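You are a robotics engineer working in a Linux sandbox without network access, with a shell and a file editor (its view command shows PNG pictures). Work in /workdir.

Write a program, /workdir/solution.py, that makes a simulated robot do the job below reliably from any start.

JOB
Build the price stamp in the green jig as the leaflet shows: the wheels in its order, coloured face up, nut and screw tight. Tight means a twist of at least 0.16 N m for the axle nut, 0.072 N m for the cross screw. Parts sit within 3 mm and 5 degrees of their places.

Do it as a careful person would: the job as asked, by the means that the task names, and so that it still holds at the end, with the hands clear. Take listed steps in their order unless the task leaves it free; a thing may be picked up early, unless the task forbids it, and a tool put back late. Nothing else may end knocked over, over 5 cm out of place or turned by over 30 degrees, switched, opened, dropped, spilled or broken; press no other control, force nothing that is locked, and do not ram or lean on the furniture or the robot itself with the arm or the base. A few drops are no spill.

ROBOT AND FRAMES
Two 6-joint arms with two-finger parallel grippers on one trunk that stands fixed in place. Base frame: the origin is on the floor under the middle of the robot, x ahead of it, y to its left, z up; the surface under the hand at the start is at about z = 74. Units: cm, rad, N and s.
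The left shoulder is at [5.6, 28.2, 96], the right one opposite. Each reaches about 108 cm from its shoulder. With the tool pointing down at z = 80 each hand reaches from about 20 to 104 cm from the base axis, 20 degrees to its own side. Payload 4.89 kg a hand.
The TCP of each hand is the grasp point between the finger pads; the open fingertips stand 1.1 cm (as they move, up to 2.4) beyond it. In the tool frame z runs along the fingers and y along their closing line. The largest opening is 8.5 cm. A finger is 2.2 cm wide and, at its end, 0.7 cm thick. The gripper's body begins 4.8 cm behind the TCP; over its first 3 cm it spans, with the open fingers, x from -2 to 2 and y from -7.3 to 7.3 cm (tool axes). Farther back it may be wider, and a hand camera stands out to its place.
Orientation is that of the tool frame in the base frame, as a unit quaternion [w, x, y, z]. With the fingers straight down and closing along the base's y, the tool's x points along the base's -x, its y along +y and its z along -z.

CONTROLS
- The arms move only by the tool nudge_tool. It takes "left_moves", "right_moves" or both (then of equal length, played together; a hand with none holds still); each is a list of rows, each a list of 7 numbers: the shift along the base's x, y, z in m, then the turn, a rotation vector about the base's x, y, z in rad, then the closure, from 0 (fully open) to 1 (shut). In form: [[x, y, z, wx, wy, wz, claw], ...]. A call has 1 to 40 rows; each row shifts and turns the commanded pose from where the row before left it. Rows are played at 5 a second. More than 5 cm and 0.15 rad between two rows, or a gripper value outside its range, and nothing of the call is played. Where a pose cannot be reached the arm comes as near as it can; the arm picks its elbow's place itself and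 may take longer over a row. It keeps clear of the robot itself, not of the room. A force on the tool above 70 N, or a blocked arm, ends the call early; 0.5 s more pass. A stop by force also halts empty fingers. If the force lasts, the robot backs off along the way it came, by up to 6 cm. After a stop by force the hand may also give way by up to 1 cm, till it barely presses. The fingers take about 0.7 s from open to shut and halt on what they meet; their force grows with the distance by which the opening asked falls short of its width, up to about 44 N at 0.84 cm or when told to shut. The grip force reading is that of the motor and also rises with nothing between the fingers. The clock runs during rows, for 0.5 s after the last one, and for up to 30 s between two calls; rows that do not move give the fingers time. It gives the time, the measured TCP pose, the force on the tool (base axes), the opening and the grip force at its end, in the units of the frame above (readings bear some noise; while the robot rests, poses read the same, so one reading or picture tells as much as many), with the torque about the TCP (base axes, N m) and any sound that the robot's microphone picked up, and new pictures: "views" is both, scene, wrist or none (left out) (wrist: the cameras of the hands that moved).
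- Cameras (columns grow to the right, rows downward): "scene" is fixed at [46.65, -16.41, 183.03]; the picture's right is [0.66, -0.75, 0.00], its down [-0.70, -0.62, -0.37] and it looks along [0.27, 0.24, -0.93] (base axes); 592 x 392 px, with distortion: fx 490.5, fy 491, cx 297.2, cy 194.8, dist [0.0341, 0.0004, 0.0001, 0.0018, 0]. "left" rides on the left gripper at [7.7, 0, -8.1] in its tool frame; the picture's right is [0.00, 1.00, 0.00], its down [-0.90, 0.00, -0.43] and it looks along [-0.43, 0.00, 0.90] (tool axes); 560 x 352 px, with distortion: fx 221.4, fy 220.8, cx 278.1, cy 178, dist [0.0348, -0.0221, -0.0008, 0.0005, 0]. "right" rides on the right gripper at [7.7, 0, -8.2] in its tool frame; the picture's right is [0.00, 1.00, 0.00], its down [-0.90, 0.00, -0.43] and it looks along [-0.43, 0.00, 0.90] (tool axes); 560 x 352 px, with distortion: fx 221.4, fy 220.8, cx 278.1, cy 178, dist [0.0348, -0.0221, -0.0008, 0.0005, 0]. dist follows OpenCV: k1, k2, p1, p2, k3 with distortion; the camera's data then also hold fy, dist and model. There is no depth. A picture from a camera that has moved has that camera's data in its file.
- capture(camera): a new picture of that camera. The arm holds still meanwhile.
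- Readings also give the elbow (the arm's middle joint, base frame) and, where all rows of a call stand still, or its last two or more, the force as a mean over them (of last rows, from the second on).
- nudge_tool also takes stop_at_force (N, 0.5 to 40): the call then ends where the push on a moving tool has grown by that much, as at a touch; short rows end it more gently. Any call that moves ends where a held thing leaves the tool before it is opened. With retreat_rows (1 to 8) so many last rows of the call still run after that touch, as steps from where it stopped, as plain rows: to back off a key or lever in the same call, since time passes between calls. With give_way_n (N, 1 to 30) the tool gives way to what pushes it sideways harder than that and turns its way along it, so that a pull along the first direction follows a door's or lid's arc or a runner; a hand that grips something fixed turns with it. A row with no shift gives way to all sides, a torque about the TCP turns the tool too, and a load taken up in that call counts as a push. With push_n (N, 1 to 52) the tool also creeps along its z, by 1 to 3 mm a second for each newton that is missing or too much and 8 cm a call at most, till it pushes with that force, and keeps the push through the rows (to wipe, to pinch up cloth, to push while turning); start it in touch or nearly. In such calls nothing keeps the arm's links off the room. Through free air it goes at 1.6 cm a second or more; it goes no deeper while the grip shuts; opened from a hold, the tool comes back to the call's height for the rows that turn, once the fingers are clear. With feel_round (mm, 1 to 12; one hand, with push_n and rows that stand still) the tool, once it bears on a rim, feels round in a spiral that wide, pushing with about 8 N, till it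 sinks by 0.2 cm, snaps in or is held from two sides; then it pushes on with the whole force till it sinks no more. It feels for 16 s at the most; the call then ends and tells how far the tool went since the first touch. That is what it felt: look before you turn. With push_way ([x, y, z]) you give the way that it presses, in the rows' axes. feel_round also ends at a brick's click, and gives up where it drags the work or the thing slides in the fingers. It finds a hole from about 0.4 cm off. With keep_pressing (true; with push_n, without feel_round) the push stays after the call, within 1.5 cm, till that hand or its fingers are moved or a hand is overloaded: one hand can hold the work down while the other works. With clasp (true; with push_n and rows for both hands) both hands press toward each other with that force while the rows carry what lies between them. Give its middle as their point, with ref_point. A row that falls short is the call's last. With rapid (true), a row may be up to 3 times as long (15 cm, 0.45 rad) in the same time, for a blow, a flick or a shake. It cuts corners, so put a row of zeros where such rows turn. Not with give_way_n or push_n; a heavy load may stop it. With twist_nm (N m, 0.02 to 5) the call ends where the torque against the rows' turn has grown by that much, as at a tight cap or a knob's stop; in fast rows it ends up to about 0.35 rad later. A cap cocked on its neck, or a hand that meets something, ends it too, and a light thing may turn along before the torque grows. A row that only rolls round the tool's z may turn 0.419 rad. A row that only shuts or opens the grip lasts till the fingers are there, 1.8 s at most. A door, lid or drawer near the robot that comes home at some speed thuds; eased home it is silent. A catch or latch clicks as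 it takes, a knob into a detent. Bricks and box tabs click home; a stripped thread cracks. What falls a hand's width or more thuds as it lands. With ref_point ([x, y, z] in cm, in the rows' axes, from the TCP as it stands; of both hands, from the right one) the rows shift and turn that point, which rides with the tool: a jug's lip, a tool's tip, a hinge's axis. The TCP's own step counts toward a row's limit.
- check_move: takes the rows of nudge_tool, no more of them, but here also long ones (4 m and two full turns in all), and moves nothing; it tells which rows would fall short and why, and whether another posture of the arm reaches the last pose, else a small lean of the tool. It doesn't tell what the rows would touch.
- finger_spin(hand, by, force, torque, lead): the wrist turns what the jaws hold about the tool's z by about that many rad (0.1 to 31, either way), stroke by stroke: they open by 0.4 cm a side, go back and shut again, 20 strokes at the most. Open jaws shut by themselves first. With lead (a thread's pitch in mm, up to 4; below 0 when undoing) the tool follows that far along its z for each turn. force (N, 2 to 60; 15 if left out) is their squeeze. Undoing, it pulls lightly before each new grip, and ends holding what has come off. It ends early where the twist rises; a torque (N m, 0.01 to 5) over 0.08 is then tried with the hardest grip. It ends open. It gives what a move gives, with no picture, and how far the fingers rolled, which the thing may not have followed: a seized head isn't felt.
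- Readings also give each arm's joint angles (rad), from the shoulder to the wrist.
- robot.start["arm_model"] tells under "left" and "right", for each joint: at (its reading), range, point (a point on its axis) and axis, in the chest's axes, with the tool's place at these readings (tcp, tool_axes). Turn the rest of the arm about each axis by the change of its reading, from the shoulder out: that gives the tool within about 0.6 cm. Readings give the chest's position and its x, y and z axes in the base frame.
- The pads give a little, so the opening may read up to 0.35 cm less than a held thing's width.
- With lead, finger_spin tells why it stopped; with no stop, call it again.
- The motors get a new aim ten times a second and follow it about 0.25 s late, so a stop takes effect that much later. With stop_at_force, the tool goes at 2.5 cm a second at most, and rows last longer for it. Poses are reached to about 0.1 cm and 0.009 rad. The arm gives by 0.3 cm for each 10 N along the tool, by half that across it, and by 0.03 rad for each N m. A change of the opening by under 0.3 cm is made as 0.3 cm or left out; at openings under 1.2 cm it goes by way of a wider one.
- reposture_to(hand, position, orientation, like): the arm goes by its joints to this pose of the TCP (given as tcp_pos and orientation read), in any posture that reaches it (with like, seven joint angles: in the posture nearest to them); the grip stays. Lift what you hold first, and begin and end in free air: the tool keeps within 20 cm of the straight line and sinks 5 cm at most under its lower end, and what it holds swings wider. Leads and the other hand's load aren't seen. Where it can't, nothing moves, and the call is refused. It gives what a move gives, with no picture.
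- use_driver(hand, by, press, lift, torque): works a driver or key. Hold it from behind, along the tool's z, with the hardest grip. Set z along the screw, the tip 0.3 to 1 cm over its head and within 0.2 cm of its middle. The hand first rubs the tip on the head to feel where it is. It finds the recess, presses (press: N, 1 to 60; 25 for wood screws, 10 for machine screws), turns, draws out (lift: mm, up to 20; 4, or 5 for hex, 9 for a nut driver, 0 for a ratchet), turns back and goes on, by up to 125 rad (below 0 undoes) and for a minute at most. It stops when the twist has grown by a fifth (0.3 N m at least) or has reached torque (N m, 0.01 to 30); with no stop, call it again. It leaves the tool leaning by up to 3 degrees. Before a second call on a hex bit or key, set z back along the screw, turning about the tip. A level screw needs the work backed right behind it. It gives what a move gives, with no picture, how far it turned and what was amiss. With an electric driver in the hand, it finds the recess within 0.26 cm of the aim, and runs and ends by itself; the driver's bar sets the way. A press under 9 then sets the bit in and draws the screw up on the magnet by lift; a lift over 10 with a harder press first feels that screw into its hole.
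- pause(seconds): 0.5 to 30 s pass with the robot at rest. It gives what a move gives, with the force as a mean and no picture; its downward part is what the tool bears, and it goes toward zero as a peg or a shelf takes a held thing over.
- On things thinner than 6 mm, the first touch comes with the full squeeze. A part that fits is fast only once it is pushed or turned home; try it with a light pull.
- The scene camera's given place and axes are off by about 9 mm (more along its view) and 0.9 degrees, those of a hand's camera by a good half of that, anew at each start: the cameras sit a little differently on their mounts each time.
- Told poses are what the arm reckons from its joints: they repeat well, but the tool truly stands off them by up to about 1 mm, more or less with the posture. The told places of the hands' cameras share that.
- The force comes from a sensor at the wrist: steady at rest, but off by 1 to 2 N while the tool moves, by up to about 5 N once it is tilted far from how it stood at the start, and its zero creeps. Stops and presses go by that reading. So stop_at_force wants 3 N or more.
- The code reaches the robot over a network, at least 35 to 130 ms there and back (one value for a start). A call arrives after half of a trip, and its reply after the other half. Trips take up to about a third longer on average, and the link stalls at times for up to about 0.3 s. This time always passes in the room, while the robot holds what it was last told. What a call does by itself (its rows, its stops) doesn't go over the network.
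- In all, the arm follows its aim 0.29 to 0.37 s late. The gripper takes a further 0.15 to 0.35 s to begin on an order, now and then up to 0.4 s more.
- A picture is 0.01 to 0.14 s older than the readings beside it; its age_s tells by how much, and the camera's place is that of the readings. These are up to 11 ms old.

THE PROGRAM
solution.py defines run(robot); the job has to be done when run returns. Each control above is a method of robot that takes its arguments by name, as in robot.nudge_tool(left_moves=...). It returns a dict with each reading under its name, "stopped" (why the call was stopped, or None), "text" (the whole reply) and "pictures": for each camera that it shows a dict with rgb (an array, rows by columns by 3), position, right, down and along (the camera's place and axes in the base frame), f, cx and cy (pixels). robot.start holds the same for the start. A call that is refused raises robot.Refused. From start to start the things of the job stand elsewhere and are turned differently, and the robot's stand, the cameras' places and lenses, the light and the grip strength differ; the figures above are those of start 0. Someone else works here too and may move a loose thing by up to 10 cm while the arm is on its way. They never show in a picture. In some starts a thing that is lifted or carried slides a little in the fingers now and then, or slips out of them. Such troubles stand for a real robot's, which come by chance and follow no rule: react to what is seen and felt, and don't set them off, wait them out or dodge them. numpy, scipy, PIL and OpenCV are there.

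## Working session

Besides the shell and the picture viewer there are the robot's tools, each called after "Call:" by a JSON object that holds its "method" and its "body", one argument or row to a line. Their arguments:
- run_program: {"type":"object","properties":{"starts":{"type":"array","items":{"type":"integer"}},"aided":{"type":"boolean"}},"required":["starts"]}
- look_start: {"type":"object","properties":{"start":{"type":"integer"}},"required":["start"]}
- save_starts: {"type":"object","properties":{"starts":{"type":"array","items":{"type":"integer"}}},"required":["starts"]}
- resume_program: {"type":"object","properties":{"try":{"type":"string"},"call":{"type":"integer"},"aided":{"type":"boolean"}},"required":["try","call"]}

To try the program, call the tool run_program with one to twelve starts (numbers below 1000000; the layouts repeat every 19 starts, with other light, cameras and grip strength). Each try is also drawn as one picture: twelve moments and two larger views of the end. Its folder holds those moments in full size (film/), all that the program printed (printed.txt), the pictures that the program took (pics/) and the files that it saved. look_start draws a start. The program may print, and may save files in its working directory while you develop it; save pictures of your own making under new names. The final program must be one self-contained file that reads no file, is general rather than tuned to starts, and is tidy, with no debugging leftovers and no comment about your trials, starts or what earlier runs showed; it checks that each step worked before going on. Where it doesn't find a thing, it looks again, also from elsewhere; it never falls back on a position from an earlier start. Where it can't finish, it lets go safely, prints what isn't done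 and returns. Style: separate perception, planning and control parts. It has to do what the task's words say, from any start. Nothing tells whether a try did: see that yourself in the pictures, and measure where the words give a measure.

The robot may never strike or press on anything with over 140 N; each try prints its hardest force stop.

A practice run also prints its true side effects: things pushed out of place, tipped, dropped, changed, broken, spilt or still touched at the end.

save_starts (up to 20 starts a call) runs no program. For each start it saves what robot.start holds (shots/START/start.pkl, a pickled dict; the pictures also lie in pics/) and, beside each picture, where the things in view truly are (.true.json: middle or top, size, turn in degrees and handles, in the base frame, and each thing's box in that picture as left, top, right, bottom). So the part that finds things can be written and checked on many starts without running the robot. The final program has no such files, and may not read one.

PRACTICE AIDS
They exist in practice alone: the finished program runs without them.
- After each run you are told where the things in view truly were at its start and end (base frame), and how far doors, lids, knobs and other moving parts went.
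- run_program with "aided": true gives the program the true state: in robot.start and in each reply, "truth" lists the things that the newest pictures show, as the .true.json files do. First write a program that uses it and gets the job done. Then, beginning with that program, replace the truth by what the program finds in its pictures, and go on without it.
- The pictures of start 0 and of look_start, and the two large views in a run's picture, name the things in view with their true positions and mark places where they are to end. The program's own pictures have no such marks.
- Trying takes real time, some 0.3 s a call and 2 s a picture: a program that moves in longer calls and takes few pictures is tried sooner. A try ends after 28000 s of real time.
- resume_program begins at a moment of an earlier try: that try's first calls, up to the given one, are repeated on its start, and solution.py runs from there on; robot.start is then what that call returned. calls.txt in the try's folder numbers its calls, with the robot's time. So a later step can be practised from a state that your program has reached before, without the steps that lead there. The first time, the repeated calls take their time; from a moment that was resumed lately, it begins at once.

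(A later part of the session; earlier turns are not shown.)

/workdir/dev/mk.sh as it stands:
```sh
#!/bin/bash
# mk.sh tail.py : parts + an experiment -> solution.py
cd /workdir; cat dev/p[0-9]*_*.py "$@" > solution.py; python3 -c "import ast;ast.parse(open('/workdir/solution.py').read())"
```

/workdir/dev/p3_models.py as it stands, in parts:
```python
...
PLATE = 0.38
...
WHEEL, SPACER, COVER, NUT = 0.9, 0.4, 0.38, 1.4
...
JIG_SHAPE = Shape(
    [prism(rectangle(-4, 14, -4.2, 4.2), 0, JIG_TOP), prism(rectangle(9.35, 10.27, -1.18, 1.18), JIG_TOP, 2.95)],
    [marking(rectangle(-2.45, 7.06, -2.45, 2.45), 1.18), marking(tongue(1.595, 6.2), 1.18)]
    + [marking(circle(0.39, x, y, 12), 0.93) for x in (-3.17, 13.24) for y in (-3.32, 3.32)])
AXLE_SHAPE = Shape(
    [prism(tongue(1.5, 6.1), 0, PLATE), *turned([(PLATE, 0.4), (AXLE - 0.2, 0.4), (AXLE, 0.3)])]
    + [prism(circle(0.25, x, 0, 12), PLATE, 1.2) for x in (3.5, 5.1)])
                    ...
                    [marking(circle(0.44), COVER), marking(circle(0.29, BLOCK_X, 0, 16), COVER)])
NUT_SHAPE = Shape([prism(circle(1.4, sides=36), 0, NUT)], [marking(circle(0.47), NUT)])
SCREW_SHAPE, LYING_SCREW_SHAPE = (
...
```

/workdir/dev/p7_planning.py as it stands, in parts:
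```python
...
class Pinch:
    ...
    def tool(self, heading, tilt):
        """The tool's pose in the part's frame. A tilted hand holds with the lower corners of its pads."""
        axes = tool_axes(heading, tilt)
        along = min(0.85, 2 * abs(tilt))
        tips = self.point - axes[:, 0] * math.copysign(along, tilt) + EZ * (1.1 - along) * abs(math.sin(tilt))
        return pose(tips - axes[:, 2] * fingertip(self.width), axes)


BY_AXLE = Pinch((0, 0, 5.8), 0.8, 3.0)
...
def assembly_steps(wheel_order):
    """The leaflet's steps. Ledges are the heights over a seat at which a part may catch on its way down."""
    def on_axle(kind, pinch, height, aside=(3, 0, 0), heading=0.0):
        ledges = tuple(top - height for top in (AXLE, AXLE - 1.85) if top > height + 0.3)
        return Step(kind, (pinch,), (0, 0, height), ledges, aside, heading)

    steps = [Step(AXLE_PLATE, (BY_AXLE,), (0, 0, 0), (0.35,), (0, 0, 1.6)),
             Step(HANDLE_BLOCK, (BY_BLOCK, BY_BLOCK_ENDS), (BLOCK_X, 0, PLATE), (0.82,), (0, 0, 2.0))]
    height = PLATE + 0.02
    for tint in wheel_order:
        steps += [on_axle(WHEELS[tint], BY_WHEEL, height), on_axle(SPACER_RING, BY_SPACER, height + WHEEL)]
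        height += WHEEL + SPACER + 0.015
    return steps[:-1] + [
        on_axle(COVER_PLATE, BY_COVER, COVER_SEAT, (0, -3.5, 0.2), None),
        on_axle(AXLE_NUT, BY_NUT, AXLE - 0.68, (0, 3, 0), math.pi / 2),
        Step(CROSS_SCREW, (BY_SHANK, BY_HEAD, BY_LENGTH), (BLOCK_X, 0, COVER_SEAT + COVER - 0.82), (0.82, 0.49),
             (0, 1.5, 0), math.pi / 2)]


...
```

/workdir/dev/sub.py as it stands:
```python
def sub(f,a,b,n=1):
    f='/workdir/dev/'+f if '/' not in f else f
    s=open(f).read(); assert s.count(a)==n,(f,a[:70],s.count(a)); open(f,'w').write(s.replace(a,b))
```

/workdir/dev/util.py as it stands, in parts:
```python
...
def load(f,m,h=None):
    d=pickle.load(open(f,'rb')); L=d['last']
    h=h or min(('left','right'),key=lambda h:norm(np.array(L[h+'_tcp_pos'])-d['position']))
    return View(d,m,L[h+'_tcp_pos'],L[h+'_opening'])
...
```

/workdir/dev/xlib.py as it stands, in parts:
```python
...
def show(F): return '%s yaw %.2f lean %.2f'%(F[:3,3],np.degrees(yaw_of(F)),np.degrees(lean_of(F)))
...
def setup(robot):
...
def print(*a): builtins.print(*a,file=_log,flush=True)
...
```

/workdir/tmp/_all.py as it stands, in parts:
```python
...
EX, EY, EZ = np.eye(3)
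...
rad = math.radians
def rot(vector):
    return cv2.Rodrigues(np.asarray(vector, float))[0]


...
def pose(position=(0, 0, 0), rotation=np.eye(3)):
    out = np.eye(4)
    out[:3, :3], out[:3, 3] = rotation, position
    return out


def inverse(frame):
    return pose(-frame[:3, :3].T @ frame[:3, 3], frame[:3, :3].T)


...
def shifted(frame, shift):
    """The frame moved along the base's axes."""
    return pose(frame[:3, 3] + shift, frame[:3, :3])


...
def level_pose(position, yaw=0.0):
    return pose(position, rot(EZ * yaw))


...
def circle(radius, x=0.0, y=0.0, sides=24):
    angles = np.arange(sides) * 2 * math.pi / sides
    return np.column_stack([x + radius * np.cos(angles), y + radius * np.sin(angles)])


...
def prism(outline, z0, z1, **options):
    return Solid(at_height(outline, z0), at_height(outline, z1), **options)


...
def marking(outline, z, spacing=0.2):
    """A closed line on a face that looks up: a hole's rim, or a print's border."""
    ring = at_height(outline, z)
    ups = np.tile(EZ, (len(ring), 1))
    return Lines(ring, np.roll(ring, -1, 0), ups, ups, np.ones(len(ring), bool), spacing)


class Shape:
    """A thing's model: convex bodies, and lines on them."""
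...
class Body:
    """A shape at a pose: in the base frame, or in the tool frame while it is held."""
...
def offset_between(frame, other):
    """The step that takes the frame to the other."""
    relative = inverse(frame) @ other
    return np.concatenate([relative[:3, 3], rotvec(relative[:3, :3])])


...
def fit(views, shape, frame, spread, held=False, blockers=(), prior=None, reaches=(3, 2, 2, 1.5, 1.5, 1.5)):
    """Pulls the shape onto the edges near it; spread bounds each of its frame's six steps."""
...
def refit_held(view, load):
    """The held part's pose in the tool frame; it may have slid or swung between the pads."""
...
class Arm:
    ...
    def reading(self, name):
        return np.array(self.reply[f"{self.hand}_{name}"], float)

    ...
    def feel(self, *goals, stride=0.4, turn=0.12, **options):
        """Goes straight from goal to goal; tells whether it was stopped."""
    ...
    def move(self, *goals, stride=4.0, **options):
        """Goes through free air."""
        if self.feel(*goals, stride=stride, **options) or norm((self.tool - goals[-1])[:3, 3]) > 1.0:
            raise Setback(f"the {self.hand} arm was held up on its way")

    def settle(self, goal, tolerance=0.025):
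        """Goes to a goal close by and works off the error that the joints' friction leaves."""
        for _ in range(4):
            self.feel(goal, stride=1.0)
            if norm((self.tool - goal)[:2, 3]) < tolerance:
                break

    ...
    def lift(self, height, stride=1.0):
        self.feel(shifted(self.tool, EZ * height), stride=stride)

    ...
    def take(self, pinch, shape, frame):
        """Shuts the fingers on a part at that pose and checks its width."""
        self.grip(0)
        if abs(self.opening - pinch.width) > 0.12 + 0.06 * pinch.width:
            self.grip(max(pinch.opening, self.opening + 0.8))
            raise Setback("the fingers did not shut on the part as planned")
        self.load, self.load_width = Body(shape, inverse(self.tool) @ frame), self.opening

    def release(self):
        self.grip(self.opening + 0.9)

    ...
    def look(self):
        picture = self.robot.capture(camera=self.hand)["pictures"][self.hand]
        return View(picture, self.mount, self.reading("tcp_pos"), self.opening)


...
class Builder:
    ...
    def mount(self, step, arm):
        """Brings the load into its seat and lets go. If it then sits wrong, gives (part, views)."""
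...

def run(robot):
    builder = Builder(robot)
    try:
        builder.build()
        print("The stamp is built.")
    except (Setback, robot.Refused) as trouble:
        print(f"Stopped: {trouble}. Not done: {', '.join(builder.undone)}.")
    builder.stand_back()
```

View /workdir/tmp/a.png

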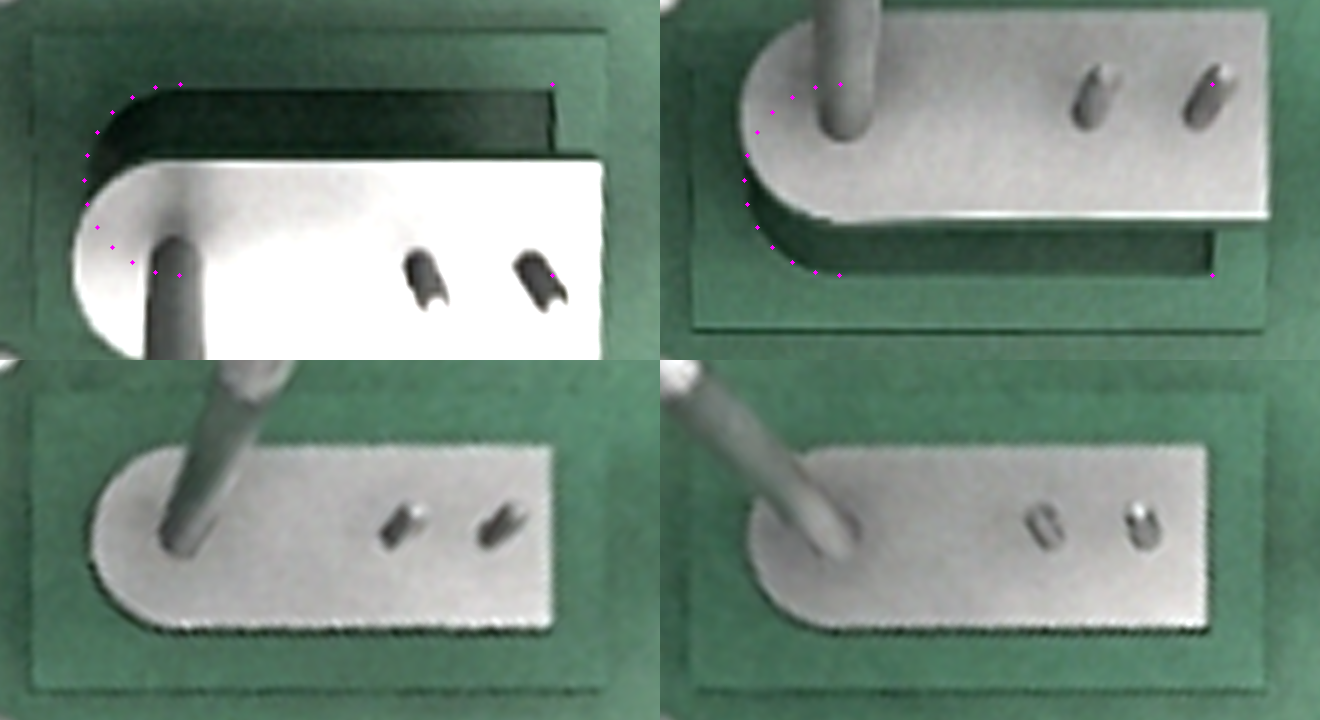

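```bash
cd /workdir && cat dev/xlib.py | head -70; sed -n '320,328p' runs/019*/calls.txt; ls shots | head -30 | tr '\n' ' '
```

```text
# ---- experiment helpers (dev only)
import pickle
np.set_printoptions(precision=3,suppress=True,linewidth=170)
MOUNTS0={'left':[[0.00359, -0.90157, -0.43263, 8.01782], [0.99999, 0.00498, -0.00207, 0.07007], [0.00402, -0.43261, 0.90157, -9.25659], [0.0, 0.0, 0.0, 1.0]],
'right':[[0.00469, -0.90526, -0.42483, 7.51662], [0.99993, 0.00884, -0.0078, 0.06646], [0.01082, -0.42476, 0.90524, -7.03225], [0.0, 0.0, 0.0, 1.0]]}
JIG=level_pose((79.8,8.51,74.02),rad(-90))
def show(F): return '%s yaw %.2f lean %.2f'%(F[:3,3],np.degrees(yaw_of(F)),np.degrees(lean_of(F)))
class Rob:
    def __init__(s,robot):
        s.r=robot; s.start=dict(robot.start); s.Refused=robot.Refused; s.truth={}
        d=pickle.load(open('/workdir/shots/0/start.pkl','rb')) if False else None
    def __getattr__(s,k):
        def f(**kw):
            r=getattr(s.r,k)(**kw)
            if r.get('truth'): s.seen=r['truth']
            return r
        return f
def setup(robot):
    rb=Rob(robot); arms={}
    if 'arm_model' not in rb.start: rb.start['arm_model']=ARM_MODEL
    pics=dict(rb.start.get('pictures') or {})
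    for h in ('left','right'):
        if h not in pics: pics[h]=robot.capture(camera=h)['pictures'][h]
    rb.start['pictures']=pics
    if 'left_tcp_pos' not in rb.start: rb.start.update({k:v for k,v in robot.pause(seconds=.5).items() if k!='pictures'})
    for h in ('left','right'):
        a=arms[h]=Arm(rb,h); a.mount.told=np.array(TOLD0[h]); a.mount.true=np.array(MOUNTS0[h])
        a.closure=1.0 if a.reading('gripper_force')>30 else max(0,1-a.opening/8.51)
    return rb,arms['left'],arms['right']
def snap(a,name):
    v=a.look()
    pickle.dump(dict(rgb=v.rgb.astype(np.uint8),tool=v.tool,opening=v.opening,focal=v.focal,centre=v.centre,dist=v.dist,true=v.mount.true,told=v.mount.told),open(name+'.pkl','wb'))
    return v
def st(a,tag):
    r=a.reply
    print('%-14s'%tag,'t',r['t'],a.tool[:3,3],'F',r.get(a.hand+'_mean force',r[a.hand+'_wrist_force']),'T',r[a.hand+'_torque'],'op',a.opening,'gf',r[a.hand+'_gripper_force'],'|',r['stopped'],'|',r.get('sound'))
def extra(a):
    print('   TEXT', ' / '.join(l for l in a.reply['text'].split('\n') if not l.startswith(('left_','right_','chest','t:'))))
def aim_at(target,axes,dist):
    return pose(np.array(target)-axes@(np.array([7.7,0,-8.1])+dist*np.array([-.43,0,.903])),axes)
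def tips_at(point,axes,opening):
    return pose(np.array(point)-axes[:,2]*fingertip(opening),axes)
def up(a,z):
    T=a.tool; T[2,3]=max(z,T[2,3]); return T
def over(T,z):
    T=T.copy(); T[2,3]=z; return T
def truth(rb,name,near):
    c=[t for t in rb.seen if t['name']==name]
    return min(c,key=lambda t:norm(np.array(t['centre'][:2])-near[:2]))
def locate(rb,a,name,shape,near,heading,tag,tilt=0,z=92,guess=None,spread=(.5,.5,.2,0,0,.2)):
    vs=[]
    for k,dy in enumerate((-3,3)):
        A=tool_axes(heading,tilt)
        T=aim_at(np.array(near)+A[:,1]*dy,A,z-74+7)
        if k==0: a.move(up(a,z),over(T,max(z,T[2,3])),T)
        else: a.move(T)
        vs.append(snap(a,f'{tag}{k}'))
    t=truth(rb,name,np.array(near)); print(t)
    F=guess(t)
    F=best_guesses(vs,shape,[F],shift_grid(.4,.1))[0]
    b=fit(vs,shape,F,spread); print(tag,show(b.frame),'support %.2f'%b.support)
    return b.frame
def in_hand(a,shape,G,tag,spread=(.3,.1,.3,.02,.1,.02)):
    v=snap(a,tag); b=fit([v],shape,G,spread,held=True)
    print(tag,'in hand offset',offset_between(G,b.frame),'support %.2f'%b.support)
    return b.frame,v
def descend(a,dz,force=5,tag='descend',step=.3):
    s=a.move(shifted(a.tool,-EZ*dz),stride=step,stop_at_force=force); st(a,tag); return s
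ARM_MODEL={'left': {'at': [0.02827, 0.09407, 0.0, 1.86122, 1.95564, 1.5708, 0.0288], 'range': [[-2.96706, 2.96706], [-1.65806, 1.95477], [0.0, 0.0], [0.03491, 2.86234], [-1.15192, 4.76475], [-2.96706, 2.96706], [-3.05433, 3.05433]], 'point': [[6.0, 42.0, 0.0], [5.61, 28.21, 0.0], [5.61, 28.21, 0.0], [9.97, 41.19, 42.31], [46.3, 40.16, 27.61], [45.94, 27.46, 27.61], [55.93, 27.18, 17.61]], 'axis': [[0.0, 0.0, -1.0], [0.0283, 0.9996, 0.0], [0.0, 0.0, 0.0], [0.0283, 0.9996, 0.0], [-0.0283, -0.9996, 0.0], [0.9996, -0.0283, 0.0003], [-0.0003, 0.0, 1.0]], 'slides': [False, False, False, False, False, False, False], 'tcp': [55.94, 27.18, 3.41], 'tool_axes': [[-1.0, -0.0005, -0.0003], [-0.0005, 1.0, 0.0], [0.0003, 0.0, -1.0]]}, 'right': {'at': [0.13701, 0.42795, 0.0, 1.44042, 1.86803, 1.57115, 0.13736], 'range': [[-2.96706, 2.96706], [-1.65806, 1.95477], [0.0, 0.0], [0.03491, 2.86234], [-1.15192, 4.76475], [-2.96706, 2.96706], [-3.05433, 3.05433]], 'point': [[6.0, -42.0, 0.0], [4.12, -28.33, 0.0], [4.12, -28.33, 0.0], [23.38, -38.9, 38.67], [60.5, -33.78, 27.17], [58.77, -21.2, 27.17], [68.67, -19.84, 17.17]], 'axis': [[0.0, 0.0, 1.0], [-0.1366, 0.9906, 0.0], [0.0, 0.0, 0.0], [-0.1366, 0.9906, 0.0], [0.1366, -0.9906, 0.0], [-0.9906, -0.1366, 0.0004], [-0.0003, -0.0003, -1.0]], 'slides': [False, False, False, False, False, False, False], 'tcp': [68.67, -19.84, 2.96], 'tool_axes': [[-1.0, 0.0003, 0.0003], [0.0003, 1.0, -0.0003], [-0.0003, -0.0003, -1.0]]}}
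TOLD0={'left': [[7.582562763618613e-05, -0.9029381256509756, -0.42977056145852643, 7.649999999999999], [0.9999999255301443, 0.00023109308248095775, -0.0003090884873681152, 0.14000000000000057], [0.0003784047832514463, -0.42977050601674605, 0.9029380759320821, -8.030000000000001], [0.0, 0.0, 0.0, 1.0]], 'right': [[-0.0006331054096648883, -0.9032075931455782, -0.4292034981937038, 7.809999999999995], [0.9999997635420521, -0.0004565836183801683, -0.0005142443383241655, -0.00999999999999801], [0.00026850210487962793, -0.4292037222759978, 0.9032076686405226, -8.149999999999991], [0.0, 0.0, 0.0, 1.0]]}
320 489.6 s nudge_tool
321 491.3 s nudge_tool
322 493.9 s nudge_tool
323 497.9 s nudge_tool
324 497.9 s capture
325 499.4 s nudge_tool
326 500.6 s nudge_tool
327 503.0 s nudge_tool
328 503.9 s nudge_tool
0 1 10 11 12 13 14 15 16 17 18 2 3 4 5 6 7 8 9 
```

```bash
cd /workdir && export OMP_NUM_THREADS=1 OPENBLAS_NUM_THREADS=1 && python3 - <<'E'
exec(open('/workdir/dev/sub.py').read())
sub('/workdir/dev/p3_models.py','''NUT_SHAPE = Shape([prism(circle(1.4, sides=36), 0, NUT)], [marking(circle(0.47), NUT)])''','''NUT_SHAPE = Shape([prism(circle(1.37, sides=36), 0.4, NUT), prism(circle(0.7), 0, 0.4, rims=(False, False))],
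                  [marking(circle(0.45), NUT)])''')
sub('/workdir/dev/p7_planning.py','''    height = PLATE + 0.02
''','''    height = PLATE
''')
sub('/workdir/dev/p7_planning.py','''WHEEL + SPACER + 0.015''','''WHEEL + SPACER''')
import pickle,numpy as np
d=pickle.load(open('/workdir/runs/019_start0/w0324.pkl','rb'))
open('/workdir/tmp/e9.py','w').write('''
def run(robot):
    try: print(len(open('/workdir/dev/mk.sh').read()))
    except Exception as e: print('own dev file not readable',e)
    rb,L,R=setup(robot)
    L.mount.true=np.array(%r); L.mount.told=np.array(%r); L.load=Body(AXLE_SHAPE,np.array(%r)); L.load_width=.8
    jig=level_pose((79.81,8.51,74),rad(-90.1)); S0=jig@pose((0,0,.97))
    for k,(dx,dy,dw) in enumerate([(0,0,0),(.12,.12,.7),(-.12,.12,-.7),(.12,-.12,-.7),(-.12,-.12,.7),(0,.2,0),(0,-.2,0),(0,0,1.3),(0,0,-1.3),(.2,0,0)]):
        L.move(shifted(S0@inverse(L.load.frame),EZ*2.5),stride=1)
        v=L.look(); L.load=refit_held(v,L.load)
        S=fit([v],JIG_SHAPE,jig,(.3,.3,.01,0,0,.01),blockers=[Body(AXLE_SHAPE,v.tool@L.load.frame)]).frame@pose((0,0,.97))
        S=S@level_pose((dx,dy,0),rad(dw))
        def posed(x,z,t): return S@pose((x-1.5,0,z),rot(EY*-rad(t)))@pose((1.5,0,0))@inverse(L.load.frame)
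        L.settle(posed(.45,.7,8))
        print('--',k,dx,dy,dw)
        for g in ((.45,-.03,8),(-.2,-.03,8),(-.12,-.03,2),(0,-.08,0)):
            s=L.feel(posed(*g),stride=.1,turn=.02,stop_at_force=20)
            print('   ',g,s,offset_between(S0,L.tool@L.load.frame)[:3],L.reading('wrist_force'),L.reading('torque'))
        L.release(); L.lift(1.0)
        v=L.look(); b=fit([v],AXLE_SHAPE,S0,(.2,.2,.05,.03,.03,.05)); print('  ->',show(b.frame),'%%.2f'%%b.support,[(t['centre'],t['tilt'],t['yaw']) for t in rb.seen if t['name']=='axle plate'])
        T=b.frame@BY_AXLE.tool(math.pi/2,0); L.settle(T); L.take(BY_AXLE,AXLE_SHAPE,b.frame); L.lift(1.5,.3)
'''%(d['true'].tolist(),d['told'].tolist(),d['load'].tolist()))
E
dev/mk.sh dev/xlib.py tmp/e9.py
```

```text
(no output)
```

Call:
{"method": "resume_program", "body": {
  "try": "019_start0",
  "call": 323,
  "aided": true
}}

```text
start 0: the program ran to its end; ended at 761 s after 174 calls; force stops 0; side effects: price lower is still touched; picture: runs/020_start0/film.png
truly, at the start (base frame, cm): axle plate middle [66.3, 1.4, 78.2], turned 71.0 degrees; handle block middle [78.2, -40.8, 76.5], turned 143.0 degrees; cover plate middle [72.3, -16.0, 75.5], turned -90.0 degrees; type wheel middle [54.4, 20.3, 74.4], turned -22.0 degrees; spacer middle [86.4, 39.2, 75.5], turned -90.0 degrees; type wheel middle [86.4, 13.9, 74.4], turned -33.0 degrees; spacer middle [86.4, 33.4, 75.5], turned -90.0 degrees; type wheel middle [64.8, 10.4, 74.4], turned -62.0 degrees; spacer middle [86.4, 27.6, 75.5], turned -90.0 degrees; type wheel middle [75.6, 25.6, 74.9], turned 166.0 degrees; spacer middle [86.4, 21.8, 75.5], turned -90.0 degrees; type wheel middle [77.1, 38.5, 74.9], turned -127.0 degrees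; axle nut middle [98.8, -22.4, 74.7], turned 62.0 degrees; cross screw middle [78.6, -8.4, 74.3], turned -65.0 degrees; stubby screwdriver middle [72.3, -27.5, 76.1], turned -90.0 degrees; frame tray middle [78.8, -22.5, 75.1], turned -90.0 degrees
truly, at the end (base frame, cm): axle plate middle [79.8, 6.2, 80.8], turned -90.0 degrees; handle block middle [78.2, -40.8, 76.5], turned 143.0 degrees; cover plate middle [72.3, -16.0, 75.5], turned -90.0 degrees; type wheel middle [54.4, 20.3, 74.4], turned -22.0 degrees; spacer middle [86.4, 39.2, 75.5], turned -90.0 degrees; type wheel middle [86.4, 13.9, 74.4], turned -33.0 degrees; spacer middle [86.4, 33.4, 75.5], turned -90.0 degrees; type wheel middle [64.8, 10.4, 74.4], turned -62.0 degrees; spacer middle [86.4, 27.6, 75.5], turned -90.0 degrees; type wheel middle [75.6, 25.6, 74.9], turned 166.0 degrees; spacer middle [86.4, 21.8, 75.5], turned -90.0 degrees; type wheel middle [77.1, 38.5, 74.9], turned -127.0 degrees; axle nut middle [98.8, -22.4, 74.7], turned 62.0 degrees; cross screw middle [78.6, -8.4, 74.3], turned -65.0 degrees; price stamp leaflet middle [102.5, 10.3, 87.3], turned -88.0 degrees; type wheel tray middle [78.8, 30.5, 74.8], turned -90.0 degrees
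```

```bash
cd /workdir && cat runs/020*/printed.txt | cut -c1-170
```

```text
(no output)
```

```bash
cd /workdir && ls -la runs/020*/ | head -20; tail -30 solution.py | cut -c1-150; tail -3 runs/020*/calls.txt
```

```text
total 1500
drwxr-xr-x  4 agent agent    4096 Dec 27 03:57 .
drwxr-xr-x 39 agent agent    4096 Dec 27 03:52 ..
-rw-r--r--  1 agent agent   11058 Jan  1  1970 calls.txt
drwxr-xr-x  2 agent agent    4096 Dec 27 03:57 film
-rw-r--r--  1 agent agent 1396277 Jan  1  1970 film.png
-rw-r--r--  1 agent agent    4442 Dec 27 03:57 log.txt
drwxr-xr-x  2 agent agent    4096 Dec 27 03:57 pics
-rw-r--r--  1 agent agent       0 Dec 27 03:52 printed.txt
-rw-r--r--  1 agent agent  100067 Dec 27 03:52 solution.py
        s=descend(a,lift+depth,force=4,step=.1,tag='peck%d'%k); print('     off',(a.tool-T)[:3,3])
        if not s or a.tool[2,3]<T[2,3]-depth*.7: return True
def lying(p,yaw): return level_pose((p[0],p[1],74.33),yaw)@pose(rotation=rot(EY*rad(80)))@pose((0,0,-.88))
def find_screw(rb,R,p,tag):
    vs=[]
    for k,(h,t) in enumerate(((0,0),(60,0),(-60,0),(0,20))):
        A=tool_axes(rad(h),rad(t)); R.move(aim_at((p[0],p[1],74.3),A,17.5)); vs.append(snap(R,f'{tag}{k}')); tr=truth(rb,'cross screw',np.array(p)); p
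    F=best_guesses(vs,SCREW_SHAPE,[lying(p,rad(a)) for a in range(0,360,10)],shift_grid(.3,.05))[0]
    b=fit(vs,SCREW_SHAPE,F,(.02,.3,.3,.2,0,0),reaches=(2,1.5,1.5,1.5)); print(tr,show(b.frame),apply(b.frame,(0,0,.88)),b.support); return b.frame

def run(robot):
    try: print(len(open('/workdir/dev/mk.sh').read()))
    except Exception as e: print('own dev file not readable',e)
    rb,L,R=setup(robot)
    L.mount.true=np.array([[0.0011860012532764015, -0.9020993992902407, -0.43152667032434233, 8.002469797277591], [0.9999896017422417, 0.0029700625771
    jig=level_pose((79.81,8.51,74),rad(-90.1)); S0=jig@pose((0,0,.97))
    for k,(dx,dy,dw) in enumerate([(0,0,0),(.12,.12,.7),(-.12,.12,-.7),(.12,-.12,-.7),(-.12,-.12,.7),(0,.2,0),(0,-.2,0),(0,0,1.3),(0,0,-1.3),(.2,0,0)]
        L.move(shifted(S0@inverse(L.load.frame),EZ*2.5),stride=1)
        v=L.look(); L.load=refit_held(v,L.load)
        S=fit([v],JIG_SHAPE,jig,(.3,.3,.01,0,0,.01),blockers=[Body(AXLE_SHAPE,v.tool@L.load.frame)]).frame@pose((0,0,.97))
        S=S@level_pose((dx,dy,0),rad(dw))
        def posed(x,z,t): return S@pose((x-1.5,0,z),rot(EY*-rad(t)))@pose((1.5,0,0))@inverse(L.load.frame)
        L.settle(posed(.45,.7,8))
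        print('--',k,dx,dy,dw)
        for g in ((.45,-.03,8),(-.2,-.03,8),(-.12,-.03,2),(0,-.08,0)):
            s=L.feel(posed(*g),stride=.1,turn=.02,stop_at_force=20)
            print('   ',g,s,offset_between(S0,L.tool@L.load.frame)[:3],L.reading('wrist_force'),L.reading('torque'))
        L.release(); L.lift(1.0)
        v=L.look(); b=fit([v],AXLE_SHAPE,S0,(.2,.2,.05,.03,.03,.05)); print('  ->',show(b.frame),'%.2f'%b.support,[(t['centre'],t['tilt'],t['yaw']) fo
        T=b.frame@BY_AXLE.tool(math.pi/2,0); L.settle(T); L.take(BY_AXLE,AXLE_SHAPE,b.frame); L.lift(1.5,.3)
495 757.0 s nudge_tool
496 758.8 s nudge_tool
497 760.7 s nudge_tool
```

```bash
cd /workdir && cut -c1-170 runs/020*/log.txt
```

```text
192
-- 0 0 0 0
    (0.45, -0.03, 8) False [ 0.493 -0.027  0.233] [-0.1 -0.5  2. ] [ 0.1  -0.03  0.03]
    (-0.2, -0.03, 8) False [-0.014 -0.008  0.229] [-0.7 -3.6  2.1] [-0.03 -0.09  0.05]
    (-0.12, -0.03, 2) False [-0.122  0.024  0.079] [-0.6 -4.   5.8] [-0.08  0.07  0.02]
    (0, -0.08, 0) False [-0.095 -0.04   0.014] [ 0.5 -1.1  7.9] [-0.06 -0.04  0.  ]
  -> [79.801  8.58  74.984] yaw -90.16 lean 0.09 0.91 [([79.8, 6.2, 79.2], 0, -90.0)]
-- 1 0.12 0.12 0.7
    (0.45, -0.03, 8) False [0.505 0.086 0.384] [-1.6 -0.4  3.6] [ 0.13 -0.03  0.02]
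    (-0.2, -0.03, 8) False [0.215 0.079 0.373] [-3.3 -3.6  7.1] [-0.09  0.04 -0.03]
    (-0.12, -0.03, 2) False [-0.033  0.152  0.323] [-3.6 -4.  12.2] [-0.21  0.12 -0.01]
    (0, -0.08, 0) False [0.061 0.195 0.319] [-6.  -3.5 19.7] [-0.09  0.07  0.02]
  -> [79.986  8.444 74.946] yaw -92.50 lean 2.24 0.61 [([79.5, 6.3, 79.5], 7, -90.0)]
-- 2 -0.12 0.12 -0.7
    (0.45, -0.03, 8) False [0.413 0.076 0.36 ] [-2.5 -0.5  4.6] [0.03 0.03 0.03]
    (-0.2, -0.03, 8) False [-0.071  0.06   0.21 ] [-1.4 -4.8  3.2] [-0.16  0.02  0.05]
    (-0.12, -0.03, 2) False [-0.141  0.115  0.043] [-2.7 -7.5  5.4] [-0.41  0.16  0.05]
    (0, -0.08, 0) False [-0.138  0.084  0.008] [-2.9 -6.3  6.1] [-0.37  0.13  0.06]
  -> [79.828  8.568 75.02 ] yaw -90.23 lean 0.12 0.89 [([79.8, 6.2, 79.2], 0, -90.0)]
-- 3 0.12 -0.12 -0.7
    (0.45, -0.03, 8) False [ 0.462 -0.109  0.424] [-0.4 -0.4  3.6] [0.11 0.04 0.03]
    (-0.2, -0.03, 8) False [-0.003 -0.044  0.269] [-0.1 -2.6  5.4] [-0.05 -0.07  0.02]
    (-0.12, -0.03, 2) False [-0.012 -0.048  0.121] [ 0.9 -1.7  6.1] [ 0.09 -0.01  0.03]
    (0, -0.08, 0) False [ 0.012 -0.085  0.057] [ 1.3  1.1 10.9] [0.06 0.   0.01]
  -> [79.766  8.517 74.97 ] yaw -90.21 lean 0.24 0.93 [([79.8, 6.2, 79.2], 0, -90.0)]
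-- 4 -0.12 -0.12 0.7
    (0.45, -0.03, 8) False [ 0.285 -0.081  0.373] [-0.4 -0.1  3.8] [ 0.08 -0.06  0.04]
    (-0.2, -0.03, 8) False [-0.081  0.006  0.233] [ 0.2 -4.   4.8] [-0.11 -0.19  0.05]
    (-0.12, -0.03, 2) False [-0.165 -0.06   0.07 ] [ 1.8 -5.9  6. ] [-0.26 -0.15  0.03]
    (0, -0.08, 0) False [-0.159 -0.121  0.025] [ 2.5 -4.   8.5] [-0.14 -0.03  0.  ]
  -> [79.78   8.575 74.99 ] yaw -89.67 lean 0.09 0.95 [([79.8, 6.2, 79.2], 0, -90.0)]
-- 5 0 0.2 0
    (0.45, -0.03, 8) False [0.452 0.188 0.442] [-2.  -0.4  5.9] [ 0.14 -0.03  0.04]
    (-0.2, -0.03, 8) False [0.098 0.147 0.391] [-3.3 -4.   8.6] [-0.18 -0.04 -0.02]
    (-0.12, -0.03, 2) False [0.012 0.159 0.36 ] [-5.5 -5.7 14.3] [-0.3   0.12 -0.01]
    (0, -0.08, 0) False [0.001 0.267 0.255] [-5.3 -6.5 21.9] [-0.29  0.03  0.03]
  -> [79.773  8.55  74.946] yaw -90.42 lean 0.42 0.92 [([79.8, 6.2, 79.2], 0, -90.0)]
-- 6 0 -0.2 0
    (0.45, -0.03, 8) False [ 0.332 -0.168  0.375] [-0.3 -0.9  2.5] [ 0.12 -0.05  0.04]
    (-0.2, -0.03, 8) False [ 0.05  -0.081  0.34 ] [ 1.4 -4.2  5.4] [-0.17 -0.2   0.09]
    (-0.12, -0.03, 2) False [-0.066 -0.07   0.295] [ 2.5 -3.8  9.5] [-0.23 -0.18  0.04]
    (0, -0.08, 0) False [ 0.    -0.105  0.29 ] [ 4.4 -3.8 16.4] [-0.16 -0.14  0.01]
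  -> [79.767  8.543 74.954] yaw -90.31 lean 0.38 0.91 [([79.8, 6.2, 79.2], 0, -90.0)]
-- 7 0 0 1.3
    (0.45, -0.03, 8) False [0.414 0.042 0.184] [-1.5 -1.  -1.5] [ 0.17 -0.13  0.04]
    (-0.2, -0.03, 8) False [-0.034  0.072  0.226] [-1.  -4.1 -0.5] [-0.11 -0.07  0.01]
    (-0.12, -0.03, 2) False [-0.1    0.041  0.067] [-0.5 -4.5  0.5] [-0.18 -0.02 -0.06]
    (0, -0.08, 0) False [-0.094  0.073 -0.018] [-1.2 -1.1  3.1] [-0.17  0.07  0.02]
  -> [79.789  8.562 75.013] yaw -89.92 lean 0.16 0.90 [([79.8, 6.2, 79.2], 0, -90.0)]
-- 8 0 0 -1.3
    (0.45, -0.03, 8) False [ 0.396 -0.004  0.248] [-1.  -0.8  1.4] [ 0.11 -0.12  0.04]
    (-0.2, -0.03, 8) False [-0.072  0.022  0.26 ] [-1.  -3.1  4.1] [-0.1  -0.04  0.03]
    (-0.12, -0.03, 2) False [-0.105  0.063  0.101] [-1.5 -3.8  5.1] [-0.09 -0.02  0.1 ]
    (0, -0.08, 0) False [-0.11   0.067  0.046] [-2.2 -2.4  7.7] [-0.02 -0.1   0.01]
  -> [79.816  8.563 75.   ] yaw -90.81 lean 0.26 0.90 [([79.8, 6.2, 79.2], 0, -91.0)]
-- 9 0.2 0 0
    (0.45, -0.03, 8) False [0.627 0.023 0.238] [-1.  -0.7  2.2] [ 0.12 -0.1   0.04]
    (-0.2, -0.03, 8) False [0.125 0.04  0.23 ] [-0.7 -2.3  1.9] [ 0.06 -0.03  0.04]
    (-0.12, -0.03, 2) False [-0.048  0.021  0.083] [-0.6 -0.8  4. ] [ 0.   -0.09  0.03]
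    (0, -0.08, 0) False [-0.029  0.055  0.029] [-1.8  3.5  8.6] [ 0.1  -0.07  0.02]
  -> [79.842  8.502 75.002] yaw -90.16 lean 0.12 0.94 [([79.8, 6.2, 79.2], 0, -90.0)]
```

```bash
cd /workdir && tail -32 tmp/e8.py | cut -c1-220; grep -v "^   TEXT" runs/013*/log.txt | tail -42 | cut -c1-200
```

```text
def tz(L,n=4):
    o=[]
    for _ in range(n):
        L.reply=L.robot.pause(seconds=.5); o.append(L.reading('torque')[2])
    return np.array(o)
def state(rb,L,tag):
    t0=L.reading('torque')[2]; t=tz(L); L.look()
    y={k:truth(rb,k,np.array((80,4))) ['yaw'] for k in ('cross screw','handle block','cover plate','axle plate')}
    print(tag,'hand %.1f'%np.degrees(split_axes(L.tool[:3,:3])[0]),'Tz',t0,t,'op',L.opening,L.reading('gripper_force'),list(y.values()))
def run(robot):
    rb,L,R=setup(robot)
    state(rb,L,'open')
    L.grip(0); state(rb,L,'shut')
    for k in range(14):
        L.play([[0,0,0,0,0,-.035 if k<8 else -.15]]); state(rb,L,'cw')
    L.grip(1.5); state(rb,L,'open'); L.grip(0); state(rb,L,'shut')
    for k in range(14):
        L.play([[0,0,0,0,0,.035 if k<8 else .15]]); state(rb,L,'ccw')
    L.grip(1.5); state(rb,L,'open')
open hand -36.7 Tz 0.02 [0.01 0.02 0.03 0.02] op 1.44 0.0 [-150.0, -93.0, -90.0, -91.0]
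shut hand -36.7 Tz 0.02 [0.01 0.01 0.03 0.03] op 0.87 43.3 [-150.0, -93.0, -90.0, -91.0]
cw hand -38.5 Tz 0.12 [0.07 0.05 0.05 0.06] op 0.87 43.7 [-152.0, -95.0, -92.0, -91.0]
cw hand -40.5 Tz 0.11 [0.07 0.07 0.06 0.06] op 0.87 44.3 [-152.0, -95.0, -92.0, -91.0]
cw hand -42.5 Tz 0.12 [0.09 0.04 0.06 0.06] op 0.87 44.3 [-153.0, -95.0, -92.0, -91.0]
cw hand -44.4 Tz 0.12 [0.09 0.05 0.04 0.06] op 0.87 44.3 [-154.0, -95.0, -92.0, -91.0]
cw hand -46.5 Tz 0.11 [0.06 0.04 0.07 0.05] op 0.87 43.8 [-154.0, -95.0, -92.0, -91.0]
cw hand -48.5 Tz 0.11 [0.08 0.05 0.05 0.05] op 0.87 44.0 [-155.0, -95.0, -92.0, -91.0]
cw hand -50.4 Tz 0.1 [0.07 0.06 0.05 0.05] op 0.87 44.2 [-155.0, -95.0, -92.0, -91.0]
cw hand -52.4 Tz 0.1 [0.06 0.05 0.04 0.05] op 0.87 43.1 [-156.0, -95.0, -92.0, -91.0]
cw hand -61.0 Tz 0.11 [0.06 0.06 0.05 0.04] op 0.87 43.4 [-156.0, -95.0, -92.0, -91.0]
cw hand -69.8 Tz 0.12 [0.06 0.03 0.05 0.04] op 0.87 44.3 [-157.0, -95.0, -92.0, -91.0]
cw hand -78.2 Tz 0.09 [0.06 0.05 0.04 0.04] op 0.87 44.3 [-157.0, -95.0, -92.0, -91.0]
cw hand -87.1 Tz 0.05 [0.04 0.03 0.03 0.03] op 0.87 43.9 [-157.0, -95.0, -92.0, -91.0]
cw hand -95.4 Tz 0.12 [0.08 0.07 0.07 0.07] op 0.87 43.6 [-157.0, -95.0, -92.0, -91.0]
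cw hand -104.1 Tz 0.16 [0.08 0.07 0.07 0.07] op 0.87 43.8 [-158.0, -95.0, -92.0, -91.0]
open hand -104.1 Tz 0.02 [0.02 0.02 0.01 0.02] op 1.52 0.0 [-158.0, -94.0, -91.0, -91.0]
shut hand -104.0 Tz 0.04 [0.05 0.04 0.05 0.05] op 0.87 43.3 [-158.0, -95.0, -92.0, -91.0]
ccw hand -102.3 Tz -0.01 [0.01 0.01 0.03 0.03] op 0.87 43.9 [-157.0, -93.0, -90.0, -91.0]
ccw hand -100.2 Tz -0.01 [0.01 0.01 0.02 0.01] op 0.87 44.0 [-156.0, -93.0, -90.0, -91.0]
ccw hand -98.2 Tz -0.03 [0.   0.   0.01 0.01] op 0.87 43.7 [-156.0, -93.0, -90.0, -91.0]
ccw hand -96.1 Tz -0.03 [0.   0.01 0.   0.01] op 0.87 43.6 [-156.0, -93.0, -90.0, -90.0]
ccw hand -94.1 Tz -0.03 [ 0.   -0.01  0.    0.  ] op 0.87 43.9 [-155.0, -92.0, -89.0, -90.0]
ccw hand -92.1 Tz -0.05 [-0.03 -0.02  0.    0.  ] op 0.87 43.7 [-154.0, -92.0, -89.0, -90.0]
ccw hand -90.2 Tz -0.06 [-0.03 -0.02  0.   -0.01] op 0.87 43.4 [-153.0, -92.0, -89.0, -90.0]
ccw hand -88.2 Tz -0.05 [-0.03 -0.02  0.   -0.01] op 0.87 43.9 [-152.0, -92.0, -89.0, -90.0]
ccw hand -79.6 Tz -0.07 [-0.02 -0.02 -0.02 -0.01] op 0.87 43.7 [-145.0, -91.0, -89.0, -90.0]
ccw hand -71.0 Tz -0.05 [-0.02 -0.03 -0.03 -0.02] op 0.87 43.9 [-137.0, -91.0, -89.0, -90.0]
ccw hand -62.6 Tz -0.03 [-0.03  0.    0.   -0.01] op 0.87 43.5 [-129.0, -91.0, -89.0, -89.0]
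ccw hand -53.9 Tz -0.01 [-0.01  0.   -0.01 -0.01] op 0.87 43.4 [-120.0, -91.0, -89.0, -89.0]
ccw hand -45.1 Tz -0.02 [ 0.    0.   -0.01 -0.01] op 0.87 43.8 [-111.0, -91.0, -89.0, -89.0]
ccw hand -36.5 Tz 0.0 [0.02 0.   0.   0.01] op 0.87 43.9 [-103.0, -91.0, -89.0, -89.0]
open hand -36.5 Tz 0.0 [0.01 0.01 0.01 0.01] op 1.56 0.1 [-103.0, -91.0, -89.0, -89.0]
```

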